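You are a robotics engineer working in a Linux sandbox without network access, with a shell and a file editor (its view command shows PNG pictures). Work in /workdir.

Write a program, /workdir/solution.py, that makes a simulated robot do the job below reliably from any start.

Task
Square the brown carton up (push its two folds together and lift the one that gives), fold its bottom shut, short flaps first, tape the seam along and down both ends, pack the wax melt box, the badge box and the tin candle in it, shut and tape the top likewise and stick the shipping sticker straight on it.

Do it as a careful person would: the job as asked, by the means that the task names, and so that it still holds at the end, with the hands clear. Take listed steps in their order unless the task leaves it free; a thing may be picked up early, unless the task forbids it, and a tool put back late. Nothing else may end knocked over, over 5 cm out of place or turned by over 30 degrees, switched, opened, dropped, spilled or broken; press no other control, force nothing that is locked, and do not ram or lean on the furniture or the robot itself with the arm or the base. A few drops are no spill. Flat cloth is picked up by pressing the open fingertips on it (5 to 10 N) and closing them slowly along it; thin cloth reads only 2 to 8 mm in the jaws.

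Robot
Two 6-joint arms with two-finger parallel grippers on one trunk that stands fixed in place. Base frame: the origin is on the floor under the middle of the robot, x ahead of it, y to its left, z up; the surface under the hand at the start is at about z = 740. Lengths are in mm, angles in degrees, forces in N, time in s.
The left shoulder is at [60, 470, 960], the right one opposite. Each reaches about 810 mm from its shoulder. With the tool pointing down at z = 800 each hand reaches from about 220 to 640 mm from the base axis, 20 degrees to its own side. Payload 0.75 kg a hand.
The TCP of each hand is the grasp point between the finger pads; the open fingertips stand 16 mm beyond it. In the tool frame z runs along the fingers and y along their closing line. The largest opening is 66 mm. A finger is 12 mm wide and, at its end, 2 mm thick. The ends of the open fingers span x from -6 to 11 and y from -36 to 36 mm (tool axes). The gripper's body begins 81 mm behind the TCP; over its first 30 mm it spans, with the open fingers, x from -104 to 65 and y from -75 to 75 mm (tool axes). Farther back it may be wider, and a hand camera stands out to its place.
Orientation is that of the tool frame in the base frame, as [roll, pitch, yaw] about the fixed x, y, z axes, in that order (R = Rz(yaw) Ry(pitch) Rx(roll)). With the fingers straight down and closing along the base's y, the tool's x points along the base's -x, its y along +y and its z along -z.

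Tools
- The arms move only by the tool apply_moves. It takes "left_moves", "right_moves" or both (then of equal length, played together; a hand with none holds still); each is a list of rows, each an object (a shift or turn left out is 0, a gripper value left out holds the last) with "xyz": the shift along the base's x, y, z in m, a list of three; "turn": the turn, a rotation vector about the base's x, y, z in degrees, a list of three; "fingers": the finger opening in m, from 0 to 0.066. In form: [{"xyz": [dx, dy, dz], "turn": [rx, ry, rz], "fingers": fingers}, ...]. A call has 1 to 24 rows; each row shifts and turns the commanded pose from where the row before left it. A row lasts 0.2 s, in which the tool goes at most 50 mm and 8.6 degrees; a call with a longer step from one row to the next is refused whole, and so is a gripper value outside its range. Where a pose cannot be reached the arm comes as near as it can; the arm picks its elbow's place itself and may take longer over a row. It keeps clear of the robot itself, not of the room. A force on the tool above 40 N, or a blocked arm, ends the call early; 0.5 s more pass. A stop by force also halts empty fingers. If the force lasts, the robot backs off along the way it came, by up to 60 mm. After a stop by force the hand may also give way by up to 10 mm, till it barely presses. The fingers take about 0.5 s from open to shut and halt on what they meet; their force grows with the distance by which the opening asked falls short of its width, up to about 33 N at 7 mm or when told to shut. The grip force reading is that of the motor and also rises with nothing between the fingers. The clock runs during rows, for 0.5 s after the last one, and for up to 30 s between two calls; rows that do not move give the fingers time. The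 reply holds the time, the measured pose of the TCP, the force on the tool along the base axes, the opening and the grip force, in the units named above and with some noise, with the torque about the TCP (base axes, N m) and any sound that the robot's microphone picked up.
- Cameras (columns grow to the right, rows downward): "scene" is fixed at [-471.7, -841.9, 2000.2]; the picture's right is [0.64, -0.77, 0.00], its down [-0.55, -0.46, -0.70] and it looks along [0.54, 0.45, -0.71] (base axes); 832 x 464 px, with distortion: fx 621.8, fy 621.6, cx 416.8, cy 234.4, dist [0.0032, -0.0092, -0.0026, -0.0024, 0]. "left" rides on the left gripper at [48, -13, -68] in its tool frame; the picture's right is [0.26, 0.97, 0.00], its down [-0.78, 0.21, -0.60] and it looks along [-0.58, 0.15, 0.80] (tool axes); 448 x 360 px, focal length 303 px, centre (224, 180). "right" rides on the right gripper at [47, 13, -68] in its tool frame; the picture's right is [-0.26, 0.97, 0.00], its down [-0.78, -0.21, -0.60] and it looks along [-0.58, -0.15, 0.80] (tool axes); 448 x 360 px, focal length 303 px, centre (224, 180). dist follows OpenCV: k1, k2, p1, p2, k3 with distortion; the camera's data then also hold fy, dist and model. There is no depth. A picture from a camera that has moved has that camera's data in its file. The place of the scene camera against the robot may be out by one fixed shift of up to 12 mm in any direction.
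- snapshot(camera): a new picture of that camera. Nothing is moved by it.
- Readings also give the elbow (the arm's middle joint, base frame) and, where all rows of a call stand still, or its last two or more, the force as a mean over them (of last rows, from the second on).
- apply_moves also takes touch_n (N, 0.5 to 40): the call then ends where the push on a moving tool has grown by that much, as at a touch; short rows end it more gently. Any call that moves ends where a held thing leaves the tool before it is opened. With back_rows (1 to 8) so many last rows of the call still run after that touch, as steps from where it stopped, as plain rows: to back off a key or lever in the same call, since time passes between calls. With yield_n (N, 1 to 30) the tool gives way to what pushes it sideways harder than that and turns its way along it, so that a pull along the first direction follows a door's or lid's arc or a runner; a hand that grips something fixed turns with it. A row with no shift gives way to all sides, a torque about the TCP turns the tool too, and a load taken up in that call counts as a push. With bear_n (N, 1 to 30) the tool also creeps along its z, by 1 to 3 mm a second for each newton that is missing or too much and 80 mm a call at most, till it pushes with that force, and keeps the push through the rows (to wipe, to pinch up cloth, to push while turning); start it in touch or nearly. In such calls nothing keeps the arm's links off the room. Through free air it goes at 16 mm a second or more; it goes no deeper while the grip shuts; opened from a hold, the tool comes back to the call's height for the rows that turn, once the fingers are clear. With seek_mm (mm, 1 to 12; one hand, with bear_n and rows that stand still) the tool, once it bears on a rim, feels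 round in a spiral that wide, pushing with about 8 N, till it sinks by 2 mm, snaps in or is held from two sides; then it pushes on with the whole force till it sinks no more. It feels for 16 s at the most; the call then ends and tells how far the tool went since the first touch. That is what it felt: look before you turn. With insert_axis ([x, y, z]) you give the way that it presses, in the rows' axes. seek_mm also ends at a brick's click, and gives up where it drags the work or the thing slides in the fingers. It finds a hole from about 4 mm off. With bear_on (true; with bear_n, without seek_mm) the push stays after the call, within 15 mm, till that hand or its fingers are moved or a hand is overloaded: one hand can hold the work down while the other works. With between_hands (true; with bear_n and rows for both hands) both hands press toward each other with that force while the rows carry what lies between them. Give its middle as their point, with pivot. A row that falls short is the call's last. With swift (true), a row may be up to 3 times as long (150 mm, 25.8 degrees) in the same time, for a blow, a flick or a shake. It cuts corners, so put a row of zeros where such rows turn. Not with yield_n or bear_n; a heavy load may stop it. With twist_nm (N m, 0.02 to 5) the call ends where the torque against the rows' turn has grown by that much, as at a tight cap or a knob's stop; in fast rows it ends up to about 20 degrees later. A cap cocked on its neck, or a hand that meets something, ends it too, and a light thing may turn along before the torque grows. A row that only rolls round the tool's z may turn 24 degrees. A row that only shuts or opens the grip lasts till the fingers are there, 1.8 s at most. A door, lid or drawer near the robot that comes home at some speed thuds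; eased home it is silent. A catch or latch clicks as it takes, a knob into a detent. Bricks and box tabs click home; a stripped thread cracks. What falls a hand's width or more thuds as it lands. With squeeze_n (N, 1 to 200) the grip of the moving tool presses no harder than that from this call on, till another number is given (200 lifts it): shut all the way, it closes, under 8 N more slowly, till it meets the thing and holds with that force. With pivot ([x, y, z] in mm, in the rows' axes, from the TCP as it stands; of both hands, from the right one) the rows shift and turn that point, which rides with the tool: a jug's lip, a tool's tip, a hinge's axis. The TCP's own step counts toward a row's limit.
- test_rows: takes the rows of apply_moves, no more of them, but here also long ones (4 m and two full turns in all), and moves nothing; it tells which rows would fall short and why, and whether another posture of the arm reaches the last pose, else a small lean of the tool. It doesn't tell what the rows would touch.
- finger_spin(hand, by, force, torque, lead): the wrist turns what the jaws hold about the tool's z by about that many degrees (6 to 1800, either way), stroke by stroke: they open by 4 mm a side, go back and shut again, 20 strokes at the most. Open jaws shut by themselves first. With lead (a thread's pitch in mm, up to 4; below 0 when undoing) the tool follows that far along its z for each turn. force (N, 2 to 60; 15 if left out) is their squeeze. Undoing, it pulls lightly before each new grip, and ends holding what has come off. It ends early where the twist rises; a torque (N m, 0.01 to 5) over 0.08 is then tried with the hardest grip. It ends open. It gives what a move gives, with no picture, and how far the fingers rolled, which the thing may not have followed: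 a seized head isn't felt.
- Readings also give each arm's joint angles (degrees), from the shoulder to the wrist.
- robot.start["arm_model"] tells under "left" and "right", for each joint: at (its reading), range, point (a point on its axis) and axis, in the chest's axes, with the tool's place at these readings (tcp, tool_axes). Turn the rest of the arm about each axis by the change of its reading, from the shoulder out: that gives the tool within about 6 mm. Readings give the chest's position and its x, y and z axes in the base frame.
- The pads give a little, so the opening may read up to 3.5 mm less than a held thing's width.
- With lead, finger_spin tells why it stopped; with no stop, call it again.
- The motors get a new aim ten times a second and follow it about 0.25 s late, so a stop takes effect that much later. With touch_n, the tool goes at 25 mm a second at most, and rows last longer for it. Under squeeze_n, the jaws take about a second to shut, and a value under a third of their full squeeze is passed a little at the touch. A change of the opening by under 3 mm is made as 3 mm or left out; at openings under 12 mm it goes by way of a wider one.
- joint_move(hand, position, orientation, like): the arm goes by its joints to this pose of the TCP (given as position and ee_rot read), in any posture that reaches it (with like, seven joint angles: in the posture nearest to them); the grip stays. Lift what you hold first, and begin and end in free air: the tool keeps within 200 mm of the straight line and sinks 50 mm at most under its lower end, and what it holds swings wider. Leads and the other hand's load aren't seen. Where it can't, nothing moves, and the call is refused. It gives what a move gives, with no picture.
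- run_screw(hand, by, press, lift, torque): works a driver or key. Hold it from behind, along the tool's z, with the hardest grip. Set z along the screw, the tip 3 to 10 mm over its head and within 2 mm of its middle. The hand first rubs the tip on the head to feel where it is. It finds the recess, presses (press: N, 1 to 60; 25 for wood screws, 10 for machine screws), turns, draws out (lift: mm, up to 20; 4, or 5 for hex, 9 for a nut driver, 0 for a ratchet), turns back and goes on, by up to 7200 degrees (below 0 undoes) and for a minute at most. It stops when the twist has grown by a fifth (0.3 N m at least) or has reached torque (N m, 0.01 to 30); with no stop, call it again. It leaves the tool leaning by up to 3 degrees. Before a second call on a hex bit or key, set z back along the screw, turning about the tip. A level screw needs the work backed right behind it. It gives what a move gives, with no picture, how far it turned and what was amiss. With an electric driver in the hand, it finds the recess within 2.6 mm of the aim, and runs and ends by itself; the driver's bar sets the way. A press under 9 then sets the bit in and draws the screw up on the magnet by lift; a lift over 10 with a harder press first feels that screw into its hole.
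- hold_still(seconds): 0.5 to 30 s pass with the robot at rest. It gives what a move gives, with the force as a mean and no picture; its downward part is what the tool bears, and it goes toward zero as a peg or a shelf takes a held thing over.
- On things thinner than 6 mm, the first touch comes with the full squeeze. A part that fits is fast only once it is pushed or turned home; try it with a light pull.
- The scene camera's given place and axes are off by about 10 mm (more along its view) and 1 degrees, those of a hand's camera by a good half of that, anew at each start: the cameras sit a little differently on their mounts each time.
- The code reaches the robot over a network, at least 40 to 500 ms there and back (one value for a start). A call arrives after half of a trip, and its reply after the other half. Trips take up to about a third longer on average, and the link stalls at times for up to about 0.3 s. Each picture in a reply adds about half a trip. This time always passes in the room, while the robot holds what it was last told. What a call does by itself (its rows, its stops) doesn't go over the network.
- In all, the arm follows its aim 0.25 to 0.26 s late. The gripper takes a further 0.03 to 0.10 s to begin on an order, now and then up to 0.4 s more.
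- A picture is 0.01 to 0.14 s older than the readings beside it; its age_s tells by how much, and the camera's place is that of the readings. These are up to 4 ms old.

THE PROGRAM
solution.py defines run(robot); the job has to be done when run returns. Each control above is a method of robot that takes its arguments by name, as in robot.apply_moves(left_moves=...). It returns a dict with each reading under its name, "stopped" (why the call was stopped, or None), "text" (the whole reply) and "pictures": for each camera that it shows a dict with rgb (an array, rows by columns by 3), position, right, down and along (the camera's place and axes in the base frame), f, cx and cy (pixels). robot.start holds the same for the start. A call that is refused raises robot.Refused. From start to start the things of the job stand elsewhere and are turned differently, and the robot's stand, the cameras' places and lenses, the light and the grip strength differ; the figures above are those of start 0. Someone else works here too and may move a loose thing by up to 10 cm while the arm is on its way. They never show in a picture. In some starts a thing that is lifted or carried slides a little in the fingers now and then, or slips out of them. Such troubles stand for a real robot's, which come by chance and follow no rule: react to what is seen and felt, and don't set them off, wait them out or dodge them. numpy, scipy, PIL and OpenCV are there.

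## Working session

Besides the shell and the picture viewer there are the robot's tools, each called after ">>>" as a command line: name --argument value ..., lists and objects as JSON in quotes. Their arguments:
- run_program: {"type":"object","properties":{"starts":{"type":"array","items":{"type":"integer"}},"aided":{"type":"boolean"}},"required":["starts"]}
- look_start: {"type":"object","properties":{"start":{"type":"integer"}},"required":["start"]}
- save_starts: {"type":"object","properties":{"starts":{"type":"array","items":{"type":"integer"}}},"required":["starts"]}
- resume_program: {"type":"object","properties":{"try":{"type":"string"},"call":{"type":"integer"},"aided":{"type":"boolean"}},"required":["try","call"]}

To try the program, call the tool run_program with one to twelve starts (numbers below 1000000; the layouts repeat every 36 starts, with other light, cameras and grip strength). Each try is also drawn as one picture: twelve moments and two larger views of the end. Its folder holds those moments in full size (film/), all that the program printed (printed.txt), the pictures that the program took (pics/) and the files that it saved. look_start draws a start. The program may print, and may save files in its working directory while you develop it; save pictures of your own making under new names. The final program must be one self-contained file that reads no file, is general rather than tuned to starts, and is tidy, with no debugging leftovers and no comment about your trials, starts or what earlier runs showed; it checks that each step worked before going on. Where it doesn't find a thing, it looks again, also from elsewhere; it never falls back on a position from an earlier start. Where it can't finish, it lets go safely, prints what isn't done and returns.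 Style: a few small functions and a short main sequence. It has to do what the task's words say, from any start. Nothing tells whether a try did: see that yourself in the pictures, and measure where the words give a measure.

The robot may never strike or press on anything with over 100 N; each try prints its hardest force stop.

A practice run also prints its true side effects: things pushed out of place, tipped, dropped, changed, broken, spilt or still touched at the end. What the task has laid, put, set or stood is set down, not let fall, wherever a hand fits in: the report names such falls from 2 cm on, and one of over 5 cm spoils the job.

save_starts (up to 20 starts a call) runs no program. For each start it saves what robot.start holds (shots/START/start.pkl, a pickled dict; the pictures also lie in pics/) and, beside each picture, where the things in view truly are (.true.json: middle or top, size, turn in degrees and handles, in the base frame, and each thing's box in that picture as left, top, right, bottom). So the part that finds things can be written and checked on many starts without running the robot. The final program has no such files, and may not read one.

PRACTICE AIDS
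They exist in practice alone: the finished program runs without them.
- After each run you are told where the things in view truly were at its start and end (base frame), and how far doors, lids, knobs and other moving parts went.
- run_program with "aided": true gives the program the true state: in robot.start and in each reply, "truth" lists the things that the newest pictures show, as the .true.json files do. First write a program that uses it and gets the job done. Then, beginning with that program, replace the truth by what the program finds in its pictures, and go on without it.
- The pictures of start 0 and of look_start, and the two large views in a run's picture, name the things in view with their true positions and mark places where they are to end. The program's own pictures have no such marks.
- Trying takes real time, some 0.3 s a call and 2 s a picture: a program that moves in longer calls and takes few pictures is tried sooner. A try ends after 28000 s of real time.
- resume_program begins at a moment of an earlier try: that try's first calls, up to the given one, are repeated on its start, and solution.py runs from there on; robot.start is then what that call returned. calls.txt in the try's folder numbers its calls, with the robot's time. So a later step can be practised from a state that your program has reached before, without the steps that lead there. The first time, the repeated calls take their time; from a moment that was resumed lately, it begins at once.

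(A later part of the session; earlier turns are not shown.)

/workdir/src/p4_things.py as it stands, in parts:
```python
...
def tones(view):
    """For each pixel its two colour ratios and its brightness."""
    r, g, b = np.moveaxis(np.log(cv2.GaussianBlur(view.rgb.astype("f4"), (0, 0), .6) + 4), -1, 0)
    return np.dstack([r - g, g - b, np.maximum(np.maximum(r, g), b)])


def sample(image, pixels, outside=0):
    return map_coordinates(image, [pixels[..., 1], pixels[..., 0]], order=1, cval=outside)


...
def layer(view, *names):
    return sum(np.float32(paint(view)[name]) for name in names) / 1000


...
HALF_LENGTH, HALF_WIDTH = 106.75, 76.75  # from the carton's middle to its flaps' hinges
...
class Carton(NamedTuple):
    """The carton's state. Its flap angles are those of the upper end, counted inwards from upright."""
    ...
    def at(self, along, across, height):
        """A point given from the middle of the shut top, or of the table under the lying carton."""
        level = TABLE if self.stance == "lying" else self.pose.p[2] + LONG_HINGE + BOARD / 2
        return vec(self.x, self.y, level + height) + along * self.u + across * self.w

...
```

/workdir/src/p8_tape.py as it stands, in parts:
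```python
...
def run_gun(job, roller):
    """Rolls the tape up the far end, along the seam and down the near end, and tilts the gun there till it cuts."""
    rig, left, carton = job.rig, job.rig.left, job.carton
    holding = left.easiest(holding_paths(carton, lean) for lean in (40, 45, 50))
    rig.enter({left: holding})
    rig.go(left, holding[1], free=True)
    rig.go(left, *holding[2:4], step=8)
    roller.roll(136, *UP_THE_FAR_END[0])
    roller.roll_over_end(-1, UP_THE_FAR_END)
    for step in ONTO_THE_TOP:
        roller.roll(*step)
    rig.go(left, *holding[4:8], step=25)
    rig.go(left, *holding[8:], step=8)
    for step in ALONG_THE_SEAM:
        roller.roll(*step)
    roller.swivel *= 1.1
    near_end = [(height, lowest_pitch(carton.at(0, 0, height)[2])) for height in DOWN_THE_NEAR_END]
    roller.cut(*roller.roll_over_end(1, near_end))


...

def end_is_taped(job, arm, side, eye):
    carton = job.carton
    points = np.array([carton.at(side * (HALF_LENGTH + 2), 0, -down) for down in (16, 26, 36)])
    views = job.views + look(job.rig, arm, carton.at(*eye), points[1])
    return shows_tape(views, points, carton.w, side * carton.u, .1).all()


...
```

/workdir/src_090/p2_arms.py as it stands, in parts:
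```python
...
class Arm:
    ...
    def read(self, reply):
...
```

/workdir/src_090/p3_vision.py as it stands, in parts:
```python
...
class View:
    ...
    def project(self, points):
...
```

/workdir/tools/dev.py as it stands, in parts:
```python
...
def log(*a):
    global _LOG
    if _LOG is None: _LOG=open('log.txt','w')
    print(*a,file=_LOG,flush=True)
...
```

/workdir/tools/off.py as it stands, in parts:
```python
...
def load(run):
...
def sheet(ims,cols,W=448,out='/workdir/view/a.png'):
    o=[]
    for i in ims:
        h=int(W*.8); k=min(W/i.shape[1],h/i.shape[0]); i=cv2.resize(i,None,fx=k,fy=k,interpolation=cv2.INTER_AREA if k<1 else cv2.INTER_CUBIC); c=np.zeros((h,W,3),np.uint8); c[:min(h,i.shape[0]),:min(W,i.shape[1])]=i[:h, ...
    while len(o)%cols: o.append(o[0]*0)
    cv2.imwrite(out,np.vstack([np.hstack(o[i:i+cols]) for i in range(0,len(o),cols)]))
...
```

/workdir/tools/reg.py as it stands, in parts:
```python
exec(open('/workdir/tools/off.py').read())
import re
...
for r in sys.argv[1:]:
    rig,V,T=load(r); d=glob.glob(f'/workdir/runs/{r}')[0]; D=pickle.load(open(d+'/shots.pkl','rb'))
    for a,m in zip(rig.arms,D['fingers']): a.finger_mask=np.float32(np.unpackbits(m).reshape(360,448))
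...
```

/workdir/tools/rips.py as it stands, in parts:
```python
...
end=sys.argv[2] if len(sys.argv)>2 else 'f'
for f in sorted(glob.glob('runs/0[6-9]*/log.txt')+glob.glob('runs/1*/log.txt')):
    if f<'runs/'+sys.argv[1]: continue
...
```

```bash
cd /workdir; cat > /tmp/t2.py <<'E'
exec(open('/workdir/tools/off.py').read())
import re
ims=[]
for r in sys.argv[1:]:
    rig,V,T=load(r); L=open(glob.glob(f'/workdir/runs/{r}')[0]+'/log.txt').read()
    cs=[(int(m[1]),Carton(*map(float,m[3].split()),*map(float,m[4].split()),m[2])) for m in re.finditer(r'## \[(\d+)\] see_carton (inverted|upright) ([-\d. ]+) flaps ([-\d ]+) q',L)]
    for v in V:
        if v.by.startswith('end_is_taped') and v.arm is rig.right:
            c=[c for n,c in cs if n<v.n][-1]; im=v.rgb[...,::-1].copy()
            P=np.array([c.at(HALF_LENGTH+2,o,-d) for d in (16,26,36) for o in (-10,10,-46,46)]); px=v.project(P)
            w=sample(layer(v,'warmth'),px).reshape(3,4); con=w[:,:2].min(1)-w[:,2:].max(1)
            m=px.mean(0).astype(int); x0,y0=max(0,m[0]-110),max(0,m[1]-88); im=im[y0:y0+176,x0:x0+220]; im=np.uint8(np.clip((im/255.)**.7*255,0,255)); im=cv2.resize(im,None,fx=1.5,fy=1.5)
            for p in px: cv2.circle(im,tuple(np.int32((p-[x0,y0])*1.5)),1,(0,255,0),-1)
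            cv2.putText(im,f'{r[9:]}:{v.n} '+' '.join('%.2f'%x for x in con),(2,14),0,.5,(0,255,255),1); ims.append(im)
sheet(ims,5,330)
E
python3 /tmp/t2.py 092_start12 092_start23 092_start5 092_start24 092_start20
```

```text
(no output)
```

View /workdir/view/a.png

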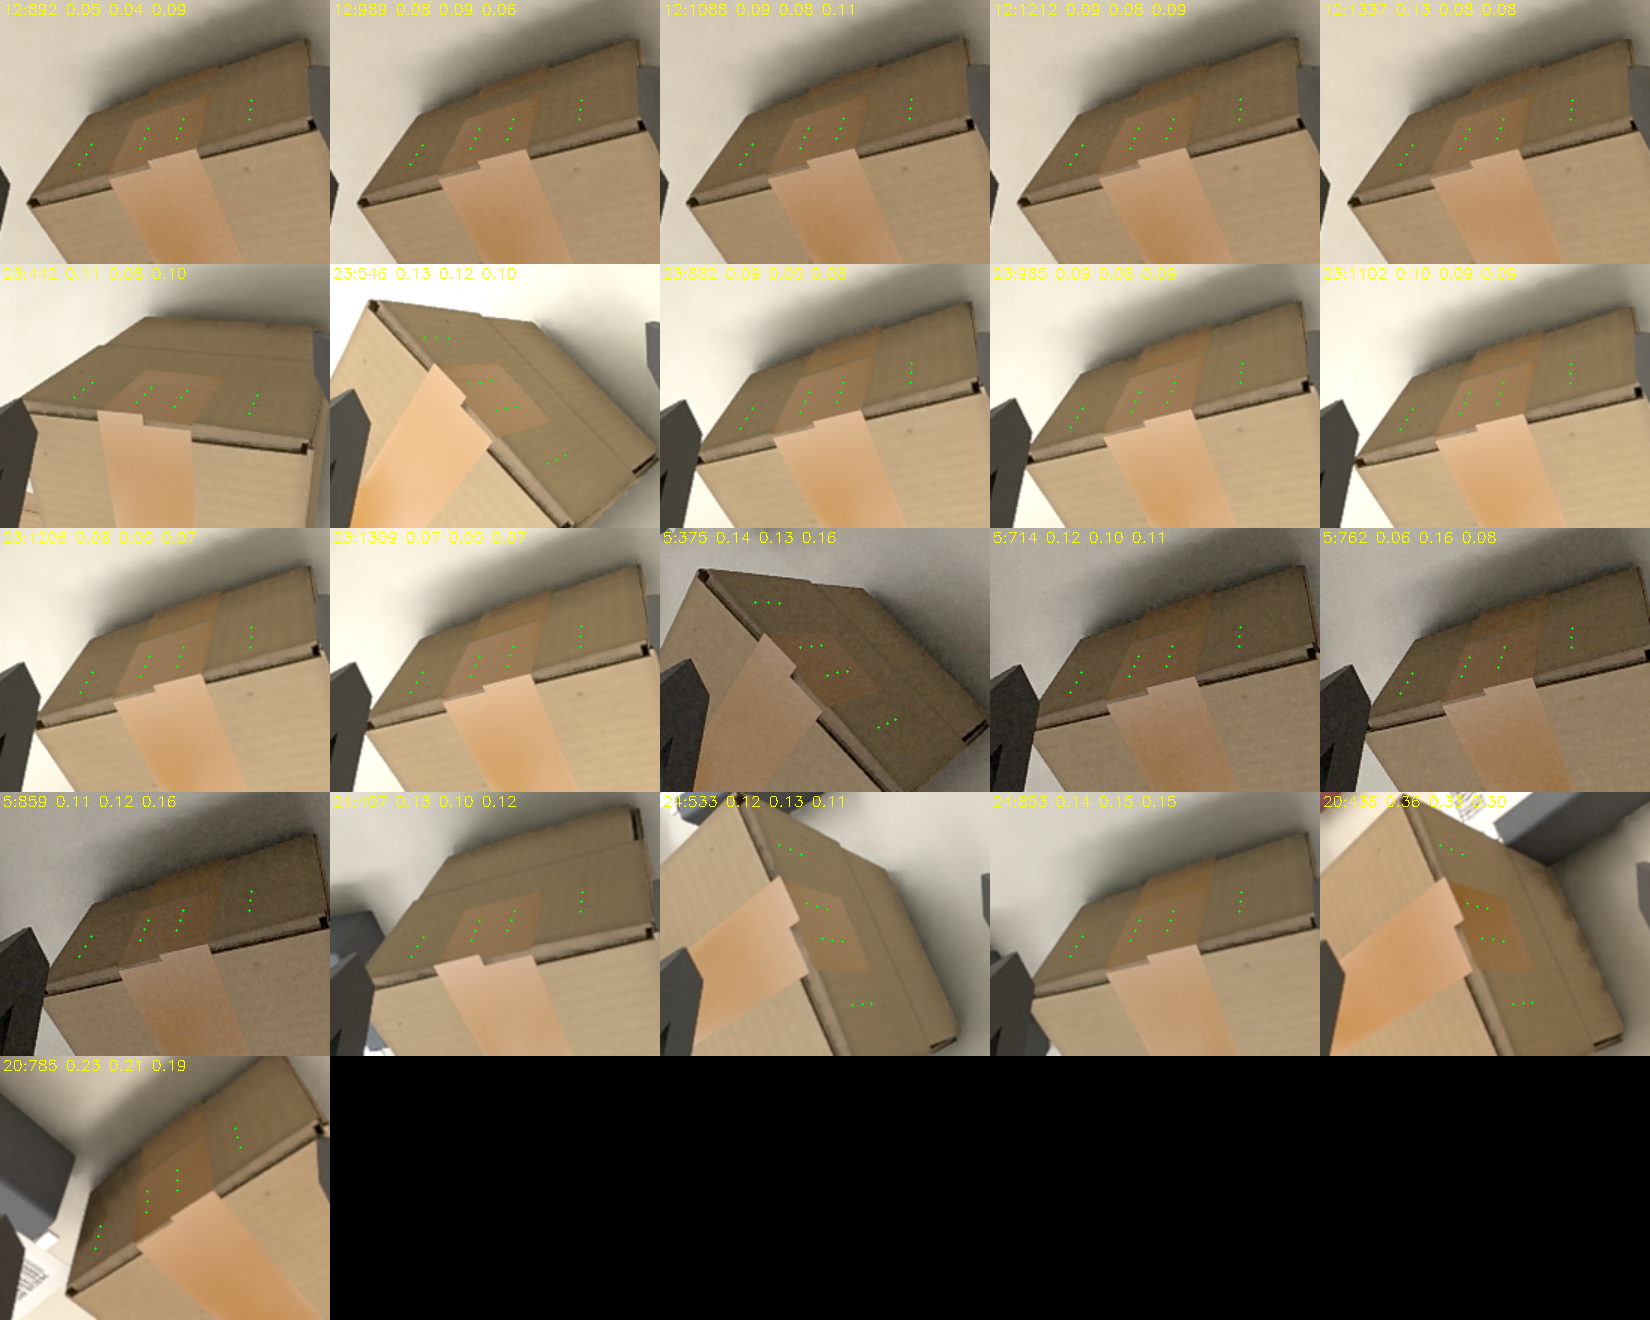

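```bash
cd /workdir; cat > /tmp/t3.py <<'E'
exec(open('/workdir/tools/off.py').read())
import re
for r in sys.argv[1:]:
    rig,V,T=load(r); L=open(glob.glob(f'/workdir/runs/{r}')[0]+'/log.txt').read()
    cs=[(int(m[1]),Carton(*map(float,m[3].split()),*map(float,m[4].split()),m[2])) for m in re.finditer(r'## \[(\d+)\] see_carton (inverted|upright) ([-\d. ]+) flaps ([-\d ]+) q',L)]
    for v in V:
        if v.by.startswith(('end_is_taped','is_taped','near_end')) and v.arm:
            c=[c for n,c in cs if n<v.n][-1]; t=tones(v); side=1 if v.arm is rig.right else -1
            def con(im,downs):
                def band(o,d): return sample(im,v.project(np.array([c.at(side*(HALF_LENGTH+2),o+k,-d+j) for k in range(-10,11,2) for j in (-2,0,2)]))).mean()
                return ' '.join('%3d'%(100*(band(0,d)-max(band(-48,d),band(48,d)))) for d in downs)
            ds=(16,26,36,75) if c.stance=='inverted' else (16,26,36)
            print(r[4:].replace('start',''),v.n,v.arm.name[0],c.stance[0],'rg',con(t[...,0],ds),'| warm',con(t[...,0]+t[...,1],ds))
E
python3 /tmp/t3.py 092_start12 092_start23 092_start5 092_start24 092_start20 090_start3 090_start8 090_start17 090_start24 090_start34 | pr -2 -t -w 150
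```

```text
12 381 l i rg  20   0	0   0 | warm  79   0   0   0			   5 375 r i rg	 11  11	  9   0 | warm	16  15	14  -1
12 400 l i rg  18   0	0   0 | warm  67   0   0   0			   5 712 l u rg	 21  19	 19 | warm  73	66  61
12 518 l i rg  20   0	0   0 | warm  77   0   0   0			   5 714 r u rg	  9   9	 10 | warm  14	15  16
12 537 l i rg  17   0	0   0 | warm  62   0   0   0			   5 760 l u rg	 21  20	 20 | warm  73	69  66
12 890 l u rg  24  24  24 | warm  99 100 102				   5 762 r u rg	 11   9	 10 | warm  12	13  14
12 892 r u rg	8   8	8 | warm  10   8   9				   5 857 l u rg	 21  20	 19 | warm  73	67  62
12 987 l u rg  25  24  24 | warm 100  98  99				   5 859 r u rg	  9  11	 11 | warm  15	14  13
12 989 r u rg	9   8	8 | warm  11   8   9				   24 405 l i rg  21  20  19   0 | warm	 73  69	 64   0
12 1086 l u rg	24  24	24 | warm 100  96  95				   24 407 r i rg   9   9   9   0 | warm	 12  11	 12   0
12 1088 r u rg	 8   8	 8 | warm  11	9  10				   24 531 l i rg  19  18  18   0 | warm	 61  57	 56   0
12 1210 l u rg	24  24	24 | warm 102 102 101				   24 533 r i rg  10   9   9   0 | warm	 13  12	 11   0
12 1212 r u rg	 8   8	 8 | warm  11	9  10				   24 851 l u rg  17  17  16 | warm  51	 48  45
12 1335 l u rg	24  23	24 | warm  98  96  99				   24 853 r u rg  11  10  10 | warm  17	 17  17
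12 1337 r u rg	 9   8	 8 | warm  11	8  12				   20 434 l i rg  22  21  21   0 | warm	 78  75	 71   0
23 440 l i rg  24  24  24   0 | warm 102  98  95   0			   20 436 r i rg  17  16  15   0 | warm	 46  40	 37   0
23 442 r i rg	9   8	8   0 | warm  11   8   9   0			   20 783 l u rg  21  20  20 | warm  74	 66  64
23 544 l i rg  22  22  12   0 | warm  91  91  42   0			   20 785 r u rg  12  11  11 | warm  25	 23  20
23 546 r i rg	9   9	8   0 | warm  12  10   9   0			   3 366 l i rg	 21  20	 20   0 | warm	75  70	67   0
23 880 l u rg  24  23  23 | warm  98  99  96				   3 673 l u rg	 17  17	 16 | warm  50	48  44
23 882 r u rg	8   8	8 | warm  10   9   9				   8 404 l i rg	 22  21	 21   0 | warm	82  78	74   0
23 983 l u rg  24  23  23 | warm 101  98  97				   8 715 l u rg	 19  18	 17 | warm  60	56  52
23 985 r u rg	9   9	8 | warm  12  10  10				   17 370 l i rg  21  21  21   0 | warm	 76  72	 70   0
23 1100 l u rg	23  23	23 | warm  98  96  94				   17 679 l u rg  18  18  17 | warm  54	 52  47
23 1102 r u rg	 9   8	 8 | warm  11  10  10				   24 433 l i rg  21  20  20   0 | warm	 74  68	 65   0
23 1204 l u rg	23  23	23 | warm  97  97  96				   34 414 l i rg   0   0   4   0 | warm	  0   0	 11   0
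23 1206 r u rg	 8   8	 8 | warm  10	8   9				   34 433 l i rg   0   0   0   0 | warm	 -1  -1	  0   0
23 1307 l u rg	23  23	22 | warm  96  97  95				   34 509 l i rg   0   0   0   0 | warm	  0   0	  1   0
23 1309 r u rg	 8   8	 8 | warm   9	8  10				   34 614 l i rg   0   0   0   0 | warm	  0   0	  1   0
5 373 l i rg  21  21  21   0 | warm  82	 80  74	  0			   34 704 l i rg   0   0   0   0 | warm	  0   0	  1   1
```

```bash
cd /workdir; cat tools/tl; W=170 tools/st 092_start12 tape_bottom '##|!' | cut -c1-150 | head -70
```

```text
#!/usr/bin/env python3
# tl RUN [pass]: compact tape log, one line per step: read roller, lag u, push u, Mz, opening (and truth)
import re,sys
n=0; want=int(sys.argv[2]) if len(sys.argv)>2 else 1; out=[]; pend=''
for l in open(f'/workdir/runs/{sys.argv[1]}/log.txt'):
    if '## hold' in l: n+=1
    if n!=want: continue
    if '## hold' in l or 'TROUBLE' in l or 'shows' in l: out.append(l.strip()[:150])
    if 'heard' in l: pend+='*'*l.count('rip')+'!'*l.count('snap')
    m=re.search(r'\] (?:roll|_move2) r .* e (\S+) \S+ \S+ F .* P (\S+) \S+ (\S+) Mz (\S+) roller (\S+ \S+ \S+) op (\S+)',l)
    if m: out.append(f'{m[5]} e{float(m[1]):.0f} P{m[2]},{m[3]} M{float(m[4])*100:.0f} op{m[6]} {pend}'); pend=''
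    m=re.search(r'@ tw (\S+) goal .* true (.*) pitch (\S+) rot (.*)',l)
    if m: out[-1]+=f' | tw{m[1]} T {m[2]} p{m[3]} r {m[4]}'
print('\n'.join(out))
## taped False
## [246] look_at tape gun 421.8 -644.7 7.5 8.7 | true ([423.0, -646.0, 769.0], 7.0, 0)
## [250] grasp_gun tape gun 420.7 -644.8 7.7 9.0 | true ([423.0, -646.0, 769.0], 7.0, 0)
## hold: roller nominal 136.2 1.8 -20.0 fit 136.4 21.0 -20.9 raw -0.0 11.6 [0.87] true ('136.8 16.5 -17.8', '-1.9 4.9 0.6')
! heard: rip
! heard: rip
! heard: rip
! heard: rip
! heard: rip
! heard: rip
! heard: rip
! heard: rip, rip
! heard: rip, rip
! heard: rip, rip
! heard: rip
! heard: rip
! heard: rip
! heard: snap
## [362] see_carton inverted 390.8 -101.4 8.1 87.5 flaps 66 88 81 88 q 0.95 | true 390.5 -101.5 866.2 az 8.6 uz -0.00 vz -1.00 th 88 ft=2 fb=90 rb=90 
## taped False
## TROUBLE the carton has been moved
## [379] see_carton inverted 390.1 -65.0 9.6 87.6 flaps 81 88 81 88 q 0.93 | true 390.0 -65.2 866.2 az 10.0 uz 0.00 vz -1.00 th 88 ft=0 fb=90 rb=90 bt
## shows 11111111111111 66666666666666
## shows 100 700
## taped False
## [398] see_carton inverted 371.2 -108.5 -0.6 87.4 flaps 81 88 81 88 q 0.93 | true 371.0 -108.8 866.2 az -0.0 uz 0.00 vz -1.00 th 88 ft=0 fb=90 rb=90
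## shows 11111111111111 66666665566666
## shows 100 600
## taped False
## [403] look_at tape gun 418.9 -654.0 7.1 8.8 | true ([421.0, -655.0, 769.0], 7.0, 0)
## [407] grasp_gun tape gun 418.8 -654.2 7.5 9.0 | true ([421.0, -655.0, 769.0], 7.0, 0)
## hold: roller nominal 134.0 3.5 -18.9 fit 134.1 20.9 -21.5 raw 1.7 11.1 [0.84] true ('132.8 20.2 -18.3', '2.1 4.7 0.0')
! heard: rip
! heard: rip
! heard: rip
! heard: rip
! heard: rip
! heard: rip
! heard: rip
! heard: rip, rip
! heard: rip, rip
! heard: rip, rip
! heard: rip
! heard: rip
! heard: rip
! heard: snap
! stopped in row 4 (right hand): the held thing left the tool; the commanded pose is now the measured one
## TROUBLE a move was stopped: stopped in row 4 (right hand): the held thing left the tool; the commanded pose is now the measured one
## [516] see_carton inverted 388.7 -102.5 9.4 87.4 flaps 81 88 81 88 q 0.94 | true 388.2 -103.0 866.2 az 9.8 uz -0.00 vz -1.00 th 88 ft=1 fb=90 rb=90 
## shows 11111111111111 66776666666666
## shows 100 800
## taped False
## [535] see_carton inverted 371.0 -108.9 -1.7 87.7 flaps 81 88 81 88 q 0.90 | true 371.0 -109.0 866.2 az -1.1 uz -0.00 vz -1.00 th 88 ft=1 fb=90 rb=9
## shows 11111111111111 66776666566666
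## shows 100 500
## taped False
## [540] look_at tape gun 495.3 -560.8 -80.1 0.0 8.0 | true ([496.0, -560.0, 769.0], -79.0, 0)
## [543] look_at tape gun 493.5 -559.4 -79.1 8.7 | true ([496.0, -560.0, 769.0], -79.0, 0)
## [547] grasp_gun tape gun 493.6 -558.9 -78.5 8.9 | true ([496.0, -560.0, 769.0], -79.0, 0)
## [557] look_at tape gun 426.9 -644.6 5.6 8.7 | true ([428.0, -646.0, 769.0], 5.0, 0)
## [561] grasp_gun tape gun 425.8 -644.8 6.1 9.0 | true ([428.0, -646.0, 769.0], 5.0, 0)
! stopped in row 24 (right hand): the held thing left the tool; the commanded pose is now the measured one
## TROUBLE a move was stopped: stopped in row 24 (right hand): the held thing left the tool; the commanded pose is now the measured one
## TROUBLE a move was stopped: stopped in row 24 (right hand): the held thing left the tool; the commanded pose is now the measured one
## shows 11111111111111 66776666566666
```

```bash
cd /workdir; tools/tl 092_start12 1 | sed -n '1,200p' | pr -2 -t -w 130; W=170 tools/st 092_start12 tape_bottom '^\[(3[2-5][0-9]|56[0-9]|57[0-9])\] [a-z_]* l|^\[(56[0-9]|57[0-9])\]' | cut -c1-150 | head -30
```

```text
## hold: roller nominal 136.2 1.8 -20.0 fit 136.4 21.0 -20.9 raw -83 1 -25 e6 P2,0 M-3 op21.8
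138 1 -46 e3 P0,0 M14 op21.8					 -69 0 -30 e5 P2,0 M-12 op21.8
131 -1 -47 e4 P0,0 M13 op21.8					 -55 0 -35 e5 P2,0 M-18 op21.8
130 1 -48 e2 P-2,0 M-29 op21.8 *				 -45 -4 10 e1 P0,0 M-40 op21.8
138 -1 -47 e3 P-3,0 M-49 op21.8					 -39 -10 0 e6 P2,0 M-16 op21.8
141 -1 -41 e5 P-4,0 M-53 op21.8					 -36 -10 -10 e6 P2,0 M20 op21.8 !
142 -1 -33 e5 P-4,0 M-71 op22.0 *				 -31 -10 -14 e7 P2,0 M33 op21.8
137 0 -26 e3 P-5,0 M-72 op22.5					 -20 -8 -14 e8 P2,0 M38 op21.8
137 1 -19 e4 P-6,0 M-78 op22.8 *				 -9 -9 -14 e6 P2,0 M36 op21.8
135 2 -12 e2 P-7,0 M-77 op23.2					 4 -10 -13 e6 P2,0 M36 op21.8
133 0 -8 e2 P-7,0 M-84 op23.8					 21 -8 -19 e8 P2,0 M33 op21.8
118 4 -9 e-2 P-3,0 M1 op21.8					 38 -11 -26 e8 P2,0 M33 op21.8
115 1 0 e-2 P-3,0 M10 op21.8					 56 -8 -33 e8 P2,0 M35 op21.8
113 0 4 e-2 P-3,-1 M18 op21.8					 66 -3 -43 e1 P2,0 M63 op21.8
111 -2 14 e1 P-1,0 M23 op21.8					 80 -6 -50 e1 P2,0 M64 op21.8
98 -4 15 e4 P0,0 M17 op21.8					 103 6 8 e5 P0,0 M-25 op21.8
95 -5 9 e2 P0,-7 M7 op21.8 *					 108 4 -2 e8 P2,0 M-3 op21.8
92 -6 9 e1 P0,-11 M-19 op21.8					 110 8 -12 e7 P2,0 M27 op21.8
86 -3 11 e2 P0,-11 M-38 op21.8 *				 119 6 -13 e9 P2,0 M37 op21.8
74 -1 13 e2 P0,-11 M-41 op21.8 *				 129 7 -13 e8 P2,0 M36 op21.8
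52 3 16 e2 P0,-11 M-52 op21.8 *					 142 7 -13 e8 P2,0 M35 op21.8
23 3 20 e3 P0,-10 M-56 op21.8 **				 157 7 -14 e8 P2,0 M34 op21.8
-8 3 24 e3 P0,-9 M-62 op21.8 **					 173 8 -18 e8 P2,0 M33 op21.8
-36 2 26 e5 P0,-8 M-71 op22.0 **				 192 7 -25 e9 P2,0 M38 op21.8
-69 1 27 e3 P0,-7 M-79 op22.0 *					 204 15 -28 e3 P2,0 M65 op21.8
-83 1 27 e4 P0,-7 M-74 op22.2 *					 210 26 -30 e-5 P2,0 M106 op21.8
-109 -4 4 e3 P0,-7 M32 op21.8					 214 26 -32 e-10 P3,0 M139 op21.8
-113 -1 5 e1 P0,-2 M37 op21.8					 240 -16 -44 e10 P3,0 M39 op21.8
-120 5 14 e1 P0,0 M29 op21.8					 241 -3 -42 e10 P3,0 M31 op21.8
-129 3 5 e1 P0,0 M37 op21.8					 241 4 -43 e10 P3,0 M38 op21.8
-131 3 -8 e-1 P0,0 M36 op21.8					 240 7 -42 e8 P3,0 M34 op21.8
-132 -1 -14 e-1 P0,0 M36 op21.8					 241 8 -43 e9 P3,0 M33 op21.8
-121 -6 -16 e5 P2,0 M44 op21.8					 ## TROUBLE the carton has been moved
-126 1 -20 e0 P2,0 M64 op21.8					 ## shows 11111111111111 66666666666666
-118 1 -12 e2 P2,0 M23 op21.8 *					 ## shows 100 700
-108 -1 -14 e4 P2,0 M12 op21.8					 ## shows 11111111111111 66666665566666
-95 -1 -20 e6 P2,0 M8 op21.8					 ## shows 100 600
[337] strive l 369.2 -53.1 920.0 e 2.1 -0.2 0.5 F 0 1 2 P 0 0 0  op 66.0 q 51 29 87 53 35 102
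[338] strive l 369.0 -53.2 920.0 e 1.9 -0.3 0.5 F 0 0 2 P 0 0 0  op 66.0 q 51 29 87 54 35 102
[339] strive l 368.6 -6.9 960.1 e 1.6 0.6 1.5 F 2 -3 -2 P 0 0 0  op 66.0 q 47 20 94 52 39 101
[340] strive l 368.3 -5.9 1000.7 e 1.2 1.6 2.1 F 0 -1 -2 P 0 0 0  op 66.0 q 47 17 90 46 43 109
[341] strive l 342.2 220.1 1031.4 e 2.2 0.1 1.4 F 3 -2 -1 P 0 0 0  op 66.0 q 18 -11 119 50 63 87
[342] strive l 341.1 220.1 1030.9 e 1.1 0.1 0.9 F 2 -2 -1 P 0 0 0  op 66.0 q 18 -11 119 50 63 87
[358] jump l 342 186 1077 q 16 -8 132 94 70 40
[562] grasp_gun r 375.0 -668.5 800.0 e 0.2 -1.2 1.0 F 2 0 2 P 0 0 0  op 45.8 q -28 26 105 -10 60 -32
[563] grasp_gun r 375.3 -668.9 749.5 e 0.4 -1.6 0.5 F 0 0 1 P 0 0 0  op 45.8 q -28 32 105 -11 53 -31
[564] take_hold r 374.2 -668.5 748.4 e -0.7 -1.1 -0.6 F 2 0 5 P 0 0 0  op 21.8 q -28 33 105 -11 53 -31
[565] tape r 424.1 -593.2 903.2 e -0.0 -0.0 -0.0 F -1 0 1 P 0 0 0 Mz 0.02 roller 155 -604 -145 op 0.0 q -45 34 95 52 98 -7
[566] release_gun r 424.1 -593.2 903.2 e -0.0 -0.0 -0.0 F 0 0 0 P 0 0 0  op 45.8 q -45 34 95 52 98 -7
[567] release_gun r 423.6 -592.3 1010.1 e -0.5 1.0 -3.1 F 0 0 -1 P 0 0 0  op 45.8 q -45 23 90 54 107 6
[568] leave r 361.1 -399.3 1028.7 e 1.1 0.7 -1.3 F 2 -1 0 P 0 0 0  op 65.8 q -25 -7 127 63 89 8
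[569] strive l 339.1 220.2 1026.0 e -0.9 0.2 -4.0 F -2 2 -2 P 0 0 0  op 66.0 q 43 2 91 -3 86 85
[570] strive l 339.0 220.4 1026.1 e -1.0 0.4 -3.9 F -2 1 -1 P 0 0 0  op 66.0 q 43 2 91 -3 86 85
[571] strive r 360.4 -399.0 1028.8 e 0.4 1.0 -1.2 F 1 0 -1 P 0 0 0  op 65.8 q -25 -7 127 63 89 8
[572] strive r 360.4 -399.1 1028.9 e 0.4 0.9 -1.1 F 0 1 -1 P 0 0 0  op 65.8 q -25 -7 127 63 89 8
```

```bash
cd /workdir; for a in "12 2" "12 3" "23 2" "23 3" "24 1" "20 1" "5 1" "5 2"; do set -- $a; echo "== $a"; tools/tl 092_start$1 $2 | grep -v '##' | awk '$1<-60&&!f{f=1} f' | head -24 | sed 's/ P[^ ]*//; s/op2/o/' ; done | pr -4 -t -w 160 -l 100
```

```text
== 12 2					-123 -2 -52 e2 M101 o5.5		-125 -3 -50 e2 M87 o6.3			-127 0 -49 e1 M82 o5.5
-68 0 24 e4 M-75 o2.5 *			-125 1 -51 e-0 M99 o5.8 !		-127 -1 -50 e1 M89 o6.3			-128 0 -48 e-0 M85 o5.5
-82 1 24 e4 M-81 o2.5 *			== 23 2					-127 -1 -49 e1 M97 o6.3			-127 -1 -48 e1 M85 o5.8
-109 -4 3 e3 M27 o2.0			-71 2 25 e2 M-58 o2.4 *			-130 3 -49 e-2 M97 o6.4 !		-129 0 -46 e-1 M83 o6.2 !
-114 0 0 e1 M51 o2.0			-86 2 25 e2 M-61 o2.4 *			== 24 1					== 5 1
-120 5 11 e1 M30 o2.0			-110 -3 5 e2 M32 o2.2			-72 2 24 e1 M-67 o2.4 *			-67 2 27 e4 M-88 o2.1 **
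-130 2 4 e0 M34 o2.0			-114 0 4 e-1 M40 o2.2			-86 0 25 e1 M-73 o2.4 *			-83 2 27 e4 M-89 o2.1 *
-130 2 -10 e-0 M40 o2.0			-120 6 15 e-0 M38 o2.2			-110 -3 3 e1 M26 o1.8			-93 0 26 e4 M-92 o2.4
-131 1 -16 e-0 M33 o2.0			-131 2 7 e-1 M36 o2.2			-112 0 7 e-0 M29 o1.8			-110 -1 10 e2 M25 o1.6
-121 -3 -18 e6 M52 o2.0			-131 2 -7 e-0 M33 o2.2			-120 5 14 e-0 M34 o1.8			-120 2 12 e1 M30 o1.6
-127 2 -21 e0 M64 o2.0			-131 -1 -13 e0 M32 o2.2			-131 1 4 e-2 M36 o1.6			-130 2 3 e1 M32 o1.6
-130 2 -22 e-2 M72 o2.0			-124 -1 -13 e2 M54 o2.2			-134 3 -9 e-5 M36 o1.6			-132 1 -12 e-1 M35 o1.6
-115 -4 -15 e6 M30 o2.0 *		-128 -1 -19 e1 M63 o2.4			-132 0 -14 e-2 M39 o1.6			-131 1 -17 e1 M36 o1.6
-104 0 -20 e6 M31 o2.0			-130 0 -20 e1 M66 o2.9			-128 -1 -19 e-0 M62 o1.6 *		-131 1 -19 e-2 M72 o1.6
-92 -1 -24 e5 M13 o2.0			-132 0 -21 e-1 M70 o3.5 *		-131 -1 -22 e0 M71 o2.1			-135 0 -24 e0 M85 o1.9 *
-78 0 -29 e6 M10 o2.0			-133 3 -25 e-2 M76 o3.5			-133 1 -27 e-2 M61 o2.1			-137 -1 -29 e-2 M76 o1.9
-64 0 -36 e5 M12 o2.0			-133 2 -32 e-3 M74 o3.9			-135 1 -32 e-4 M71 o2.1			-136 -1 -35 e-1 M75 o1.9
-49 -1 -42 e5 M9 o1.8 !			-134 2 -41 e-2 M84 o4.1 *		-133 -2 -42 e-1 M72 o2.7 *		-133 -1 -41 e0 M73 o1.9
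-37 -4 9 e-0 M-51 o1.8			-131 -1 -47 e-1 M76 o4.1		-132 -2 -49 e-1 M77 o3.0		-131 0 -49 e-2 M71 o1.9 *
-31 -10 -1 e5 M-16 o1.8			-124 -3 -52 e2 M68 o4.1			-132 -2 -56 e-1 M76 o3.0 *		-128 -1 -57 e-2 M69 o1.9
-28 -9 -10 e5 M21 o1.8			-123 -4 -45 e2 M64 o4.4			-126 -1 -49 e2 M80 o3.5			-128 -2 -52 e-2 M84 o2.4
-24 -10 -18 e6 M37 o1.8			-124 -1 -45 e0 M83 o4.4			-127 -1 -49 e0 M70 o3.5			-127 -2 -52 e-0 M87 o2.7
-15 -8 -17 e6 M39 o1.8			-124 0 -46 e1 M80 o4.8			-127 -2 -49 e0 M74 o3.5			-127 -2 -51 e0 M89 o2.7
-3 -7 -17 e6 M36 o1.8			-125 1 -43 e-2 M78 o4.8 !		-129 1 -48 e-2 M82 o3.5 !		-129 1 -51 e-3 M78 o2.7 !
10 -9 -17 e6 M37 o1.8			== 23 3					== 20 1					== 5 2
== 12 3					-74 0 22 e-0 M-65 o2.9 **		-74 2 17 e3 M-43 o3.5 *			-69 3 24 e5 M-59 o2.4 **
-71 3 23 e3 M-65 o2.5 *			-87 1 22 e1 M-71 o2.9 *			-89 2 18 e2 M-48 o3.5 *			-80 1 23 e6 M-83 o2.7
-84 -1 20 e3 M-75 o2.8			-98 1 21 e1 M-71 o3.0			-99 0 17 e2 M-55 o3.5 *			-92 0 23 e5 M-91 o2.7 *
-94 0 20 e4 M-66 o3.0			-110 0 12 e2 M21 o1.8			-110 2 13 e1 M18 o1.8			-108 0 10 e3 M20 o1.6
-111 0 6 e2 M33 o2.2			-121 2 11 e0 M37 o1.7			-121 4 12 e0 M35 o1.8			-119 2 12 e2 M36 o1.6
-119 2 11 e2 M35 o2.2			-132 1 2 e-0 M37 o1.7			-132 -1 2 e-0 M41 o1.8			-130 1 4 e1 M37 o1.6
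-129 1 4 e2 M36 o2.2			-131 1 -11 e0 M43 o1.7			-134 2 -11 e-2 M41 o1.8			-132 1 -12 e0 M40 o1.6
-133 1 -12 e-2 M38 o2.2			-131 -1 -16 e1 M38 o1.7			-133 1 -17 e-1 M40 o1.8			-131 -1 -16 e1 M44 o1.6
-131 -2 -16 e0 M38 o2.2			-128 -2 -20 e0 M60 o2.1			-129 -1 -22 e0 M62 o2.8			-134 -1 -25 e-3 M85 o1.9 *
-118 -7 -18 e9 M46 o2.2			-131 -3 -23 e2 M56 o2.4			-133 -1 -17 e3 M64 o2.8			-137 -2 -26 e1 M92 o2.1
-124 1 -21 e2 M57 o2.2			-133 0 -25 e1 M70 o2.9			-137 0 -21 e0 M61 o3.1			-138 0 -28 e-2 M85 o2.1
-127 2 -26 e0 M73 o2.5			-134 0 -25 e-0 M76 o3.5			-139 0 -23 e-0 M67 o3.8			-140 0 -34 e-3 M90 o2.4 *
-129 4 -25 e-2 M82 o3.0 *		-137 3 -25 e-3 M76 o4.1			-141 0 -24 e-1 M72 o4.1			-141 1 -41 e-3 M89 o2.4
-130 4 -28 e-6 M80 o3.0			-137 3 -23 e-2 M84 o5.0 *		-144 2 -25 e-4 M83 o4.8 *		-138 -2 -49 e-1 M96 o3.2 *
-126 0 -33 e-4 M87 o4.0 *		-139 2 -30 e-4 M85 o5.0			-145 1 -28 e-5 M78 o4.8			-139 -1 -55 e-1 M104 o3.5
-125 0 -40 e-2 M100 o4.5		-140 1 -37 e-5 M88 o5.1			-143 0 -38 e-2 M78 o5.2			-135 -2 -53 e3 M98 o3.8
-124 -2 -47 e-1 M100 o5.2		-134 -3 -43 e1 M85 o5.4 *		-141 0 -44 e-2 M83 o5.2			-135 -1 -52 e3 M94 o3.8
-126 1 -51 e-2 M108 o5.2 *		-135 -1 -53 e-4 M93 o5.5		-134 -2 -49 e2 M77 o5.2			-136 1 -50 e1 M89 o3.8 !
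-122 -3 -52 e2 M93 o5.5			-129 -2 -58 e1 M98 o5.6			-126 -3 -56 e3 M76 o5.2 *
```

```bash
cd /workdir; cat src/p9_main.py; for a in "24 tape_bottom" "12 tape_top"; do set -- $a; W=150 tools/st 092_start$1 $2 '.' | grep -B7 -A7 -m1 'out of reach' | cut -c1-150; done;  W=150 tools/st 092_start12 tape_top '.' | grep -B4 -A5 -m1 'row 3 (right' | cut -c1-150
```

```text
# ---------------------------------------------------------------- the job

def clear_the_bench(job):
    job.repeat(slide_gun, GUN_PARKING)
    for good in sorted(job.goods, key=lambda good: norm(good.pose.p - job.rig.left.shoulder)):
        job.repeat(park, good)


def pack_all(job):
    for good in job.goods:
        job.repeat(pack, good)


STEPS = {"finding the things": lambda job: job.repeat(find_everything, tries=1),
         "clearing the bench": clear_the_bench,
         "squaring the carton up": lambda job: job.repeat(square_up),
         "standing it bottom up": lambda job: job.repeat(stand_on_end),
         "folding the bottom shut": lambda job: job.repeat(shut_flaps, STANDING_PLACES),
         "taping the bottom": lambda job: job.repeat(tape, tries=5),
         "turning the carton over": lambda job: job.repeat(turn_over),
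         "opening the top out": lambda job: job.repeat(open_out),
         "packing the goods": pack_all,
         "folding the top shut": lambda job: job.repeat(shut_flaps, PACKING_PLACES),
         "taping the top": lambda job: job.repeat(tape, tries=5),
         "sticking the sticker on": lambda job: job.repeat(label),
         "putting the tape gun back": lambda job: job.repeat(slide_gun, job.gun_place, tries=9)}


def run(robot):
    job, names = Job(robot), list(STEPS)
    for k, name in enumerate(names):
        try:
            STEPS[name](job)
        except Trouble as trouble:
            print(f"Stopped, as {trouble}. Not done: {', '.join(names[k:])}.")
            return
    print("The carton is packed, taped and labelled.")
[497] roll r 491.0 -78.6 998.3 e -5.3 12.3 22.2 F -11 -2 15 P 2 0 0 Mz 1.06 roller 296 26 -30 op 21.6 q 24 33 96 110 71 -49
[498] roll r 541.0 -102.4 1028.6 e 8.3 -5.4 -3.7 F 1 0 -6 P 2 0 0 Mz 0.35 roller 311 -11 -50 op 21.6 q 20 31 88 102 64 -21
[499] roll r 557.8 -90.4 1046.9 e 7.7 -5.1 -0.0 F -4 -2 -4 P 2 0 0 Mz 0.34 roller 311 1 -46 op 21.6 q 20 33 80 98 62 -8
[500] roll r 575.1 -85.9 1060.2 e 6.1 -5.0 0.4 F -5 -2 -4 P 2 0 0 Mz 0.31 roller 309 5 -46 op 21.6 q 20 36 72 94 61 5
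[501] roll r 595.0 -84.0 1070.9 e 5.8 -5.0 0.2 F -6 -1 -3 P 2 0 0 Mz 0.34 roller 309 8 -46 op 21.6 q 20 39 63 90 62 18
[502] roll r 614.8 -83.9 1077.2 e 4.4 -5.3 -2.1 F -6 -1 -4 P 2 0 0 Mz 0.34 roller 307 7 -48 op 21.6 q 19 44 51 85 63 31
[503] strive r 633.0 -80.4 1075.8 e -1.8 2.8 -1.7 F -8 -2 -5 P 0 0 0 Mz 0.34 roller 321 11 -51 op 21.6 q 19 51 39 82 65 39
## TROUBLE a place is out of reach
[503] strive r 633.0 -80.4 1075.8 e -1.8 2.8 -1.7 F -8 -2 -5 P 0 0 0 Mz 0.34 roller 321 11 -51 op 21.6 q 19 51 39 82 65 39
[504] strive l 372.9 -51.4 916.4 e 1.4 0.7 0.2 F -3 2 2 P 0 0 0  op 66.1 q 50 30 85 52 36 98
[505] strive l 373.1 -51.5 916.5 e 1.7 0.6 0.3 F -2 2 1 P 0 0 0  op 66.1 q 50 30 85 52 36 98
[506] strive l 373.8 -8.6 960.6 e 3.1 -1.5 4.7 F 3 -3 0 P 0 0 0  op 66.1 q 46 21 91 52 40 97
[507] strive l 373.0 -7.4 996.4 e 2.4 -0.3 0.6 F 0 -1 -1 P 0 0 0  op 66.1 q 46 19 88 46 44 105
[508] strive l 344.1 221.0 1035.5 e 4.1 1.0 5.5 F 2 -2 0 P 0 0 0  op 66.1 q 18 -11 118 51 64 82
[509] strive l 343.6 221.1 1035.3 e 3.6 1.1 5.3 F 3 -1 0 P 0 0 0  op 66.1 q 18 -11 118 51 64 82
[1175] roll r 526.0 -83.7 944.5 e 6.0 -5.0 1.7 F -3 -3 -2 P 2 0 0 Mz 0.38 roller 317 9 -38 op 21.8 q 22 43 88 108 70 -40
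[1176] roll r 557.1 -84.9 944.5 e 5.4 -5.1 1.4 F -5 -2 -3 P 2 0 0 Mz 0.35 roller 341 7 -45 op 21.8 q 20 47 79 105 70 -34
[1177] roll r 567.9 -85.1 959.9 e 4.9 -5.3 -2.8 F 1 0 -6 P 2 0 0 Mz 0.31 roller 340 8 -50 op 21.8 q 20 45 78 104 67 -25
[1178] roll r 586.9 -86.4 978.2 e 6.1 -6.2 1.0 F -4 -1 -4 P 2 0 0 Mz 0.35 roller 343 7 -45 op 21.8 q 20 46 71 100 66 -13
[1179] roll r 606.7 -85.7 990.1 e 6.6 -5.8 0.3 F -5 -2 -3 P 2 0 0 Mz 0.31 roller 343 9 -45 op 21.8 q 19 49 63 97 65 0
[1180] roll r 624.5 -87.4 1001.1 e 3.9 -6.5 0.8 F -6 -1 -3 P 2 0 0 Mz 0.31 roller 341 8 -45 op 21.8 q 18 52 54 93 66 13
[1181] roll r 647.3 -87.0 1008.8 e 5.2 -5.5 0.3 F -4 0 -3 P 2 0 0 Mz 0.28 roller 342 9 -45 op 21.8 q 17 59 38 88 67 28
## TROUBLE a place is out of reach
[1181] strive r 647.3 -87.0 1008.8 e 5.2 -5.5 0.3 F -4 0 -3 P 2 0 0 Mz 0.28 roller 342 9 -45 op 21.8 q 17 59 38 88 67 28
## TROUBLE a place is out of reach
[1181] strive r 647.3 -87.0 1008.8 e -0.0 -0.0 -0.0 F -4 0 -3 P 0 0 0 Mz 0.28 roller 342 9 -45 op 21.8 q 17 59 38 88 67 28
[1182] strive l 371.7 -53.4 846.5 e 4.0 -2.5 0.7 F -1 1 1 P 0 0 0  op 66.0 q 50 37 89 67 31 83
[1183] strive l 371.7 -53.5 846.6 e 4.1 -2.5 0.7 F 0 2 2 P 0 0 0  op 66.0 q 50 37 89 68 32 83
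[1184] strive l 373.2 -6.4 887.8 e 4.7 -1.1 3.0 F 4 -2 -2 P 0 0 0  op 66.0 q 46 28 97 65 35 83
[1185] strive l 371.3 -4.5 926.9 e 2.8 0.8 2.1 F 1 -1 -2 P 0 0 0  op 66.0 q 46 23 95 58 38 92
[1309] strive l 373.2 -9.1 886.3 e 3.1 -2.7 1.7 F 3 -3 -2 P 0 0 0  op 66.0 q 46 28 96 65 35 83
[1310] strive l 373.0 -7.9 926.0 e 2.9 -1.4 1.4 F 1 0 -2 P 0 0 0  op 66.0 q 46 24 94 58 38 93
[1311] strive l 343.7 219.1 1033.9 e 3.7 -0.9 3.9 F 3 -1 -1 P 0 0 0  op 66.0 q 18 -10 118 50 65 85
[1312] strive l 343.2 219.5 1033.5 e 3.2 -0.5 3.5 F 2 -2 0 P 0 0 0  op 66.0 q 18 -10 118 50 65 85
! stopped in row 3 (right hand): the arm was blocked; the commanded pose is now the measured one
## TROUBLE a move was stopped: stopped in row 3 (right hand): the arm was blocked; the commanded pose is now the measured one
[1313] strive r 622.6 -95.8 979.0 e -0.0 -0.0 -0.0 F -4 -2 -3 P 0 0 0 Mz 0.29 roller 268 -10 -84 op 21.8 q 17 52 54 88 66 33
! stopped in row 4 (right hand): the arm was blocked; the commanded pose is now the measured one
## TROUBLE a move was stopped: stopped in row 4 (right hand): the arm was blocked; the commanded pose is now the measured one
[1314] strive r 607.5 -128.5 916.6 e -0.0 -0.0 -0.0 F -4 -1 -2 P 0 0 0 Mz 0.21 roller 233 -41 -148 op 22.2 q 15 51 69 95 66 22
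```

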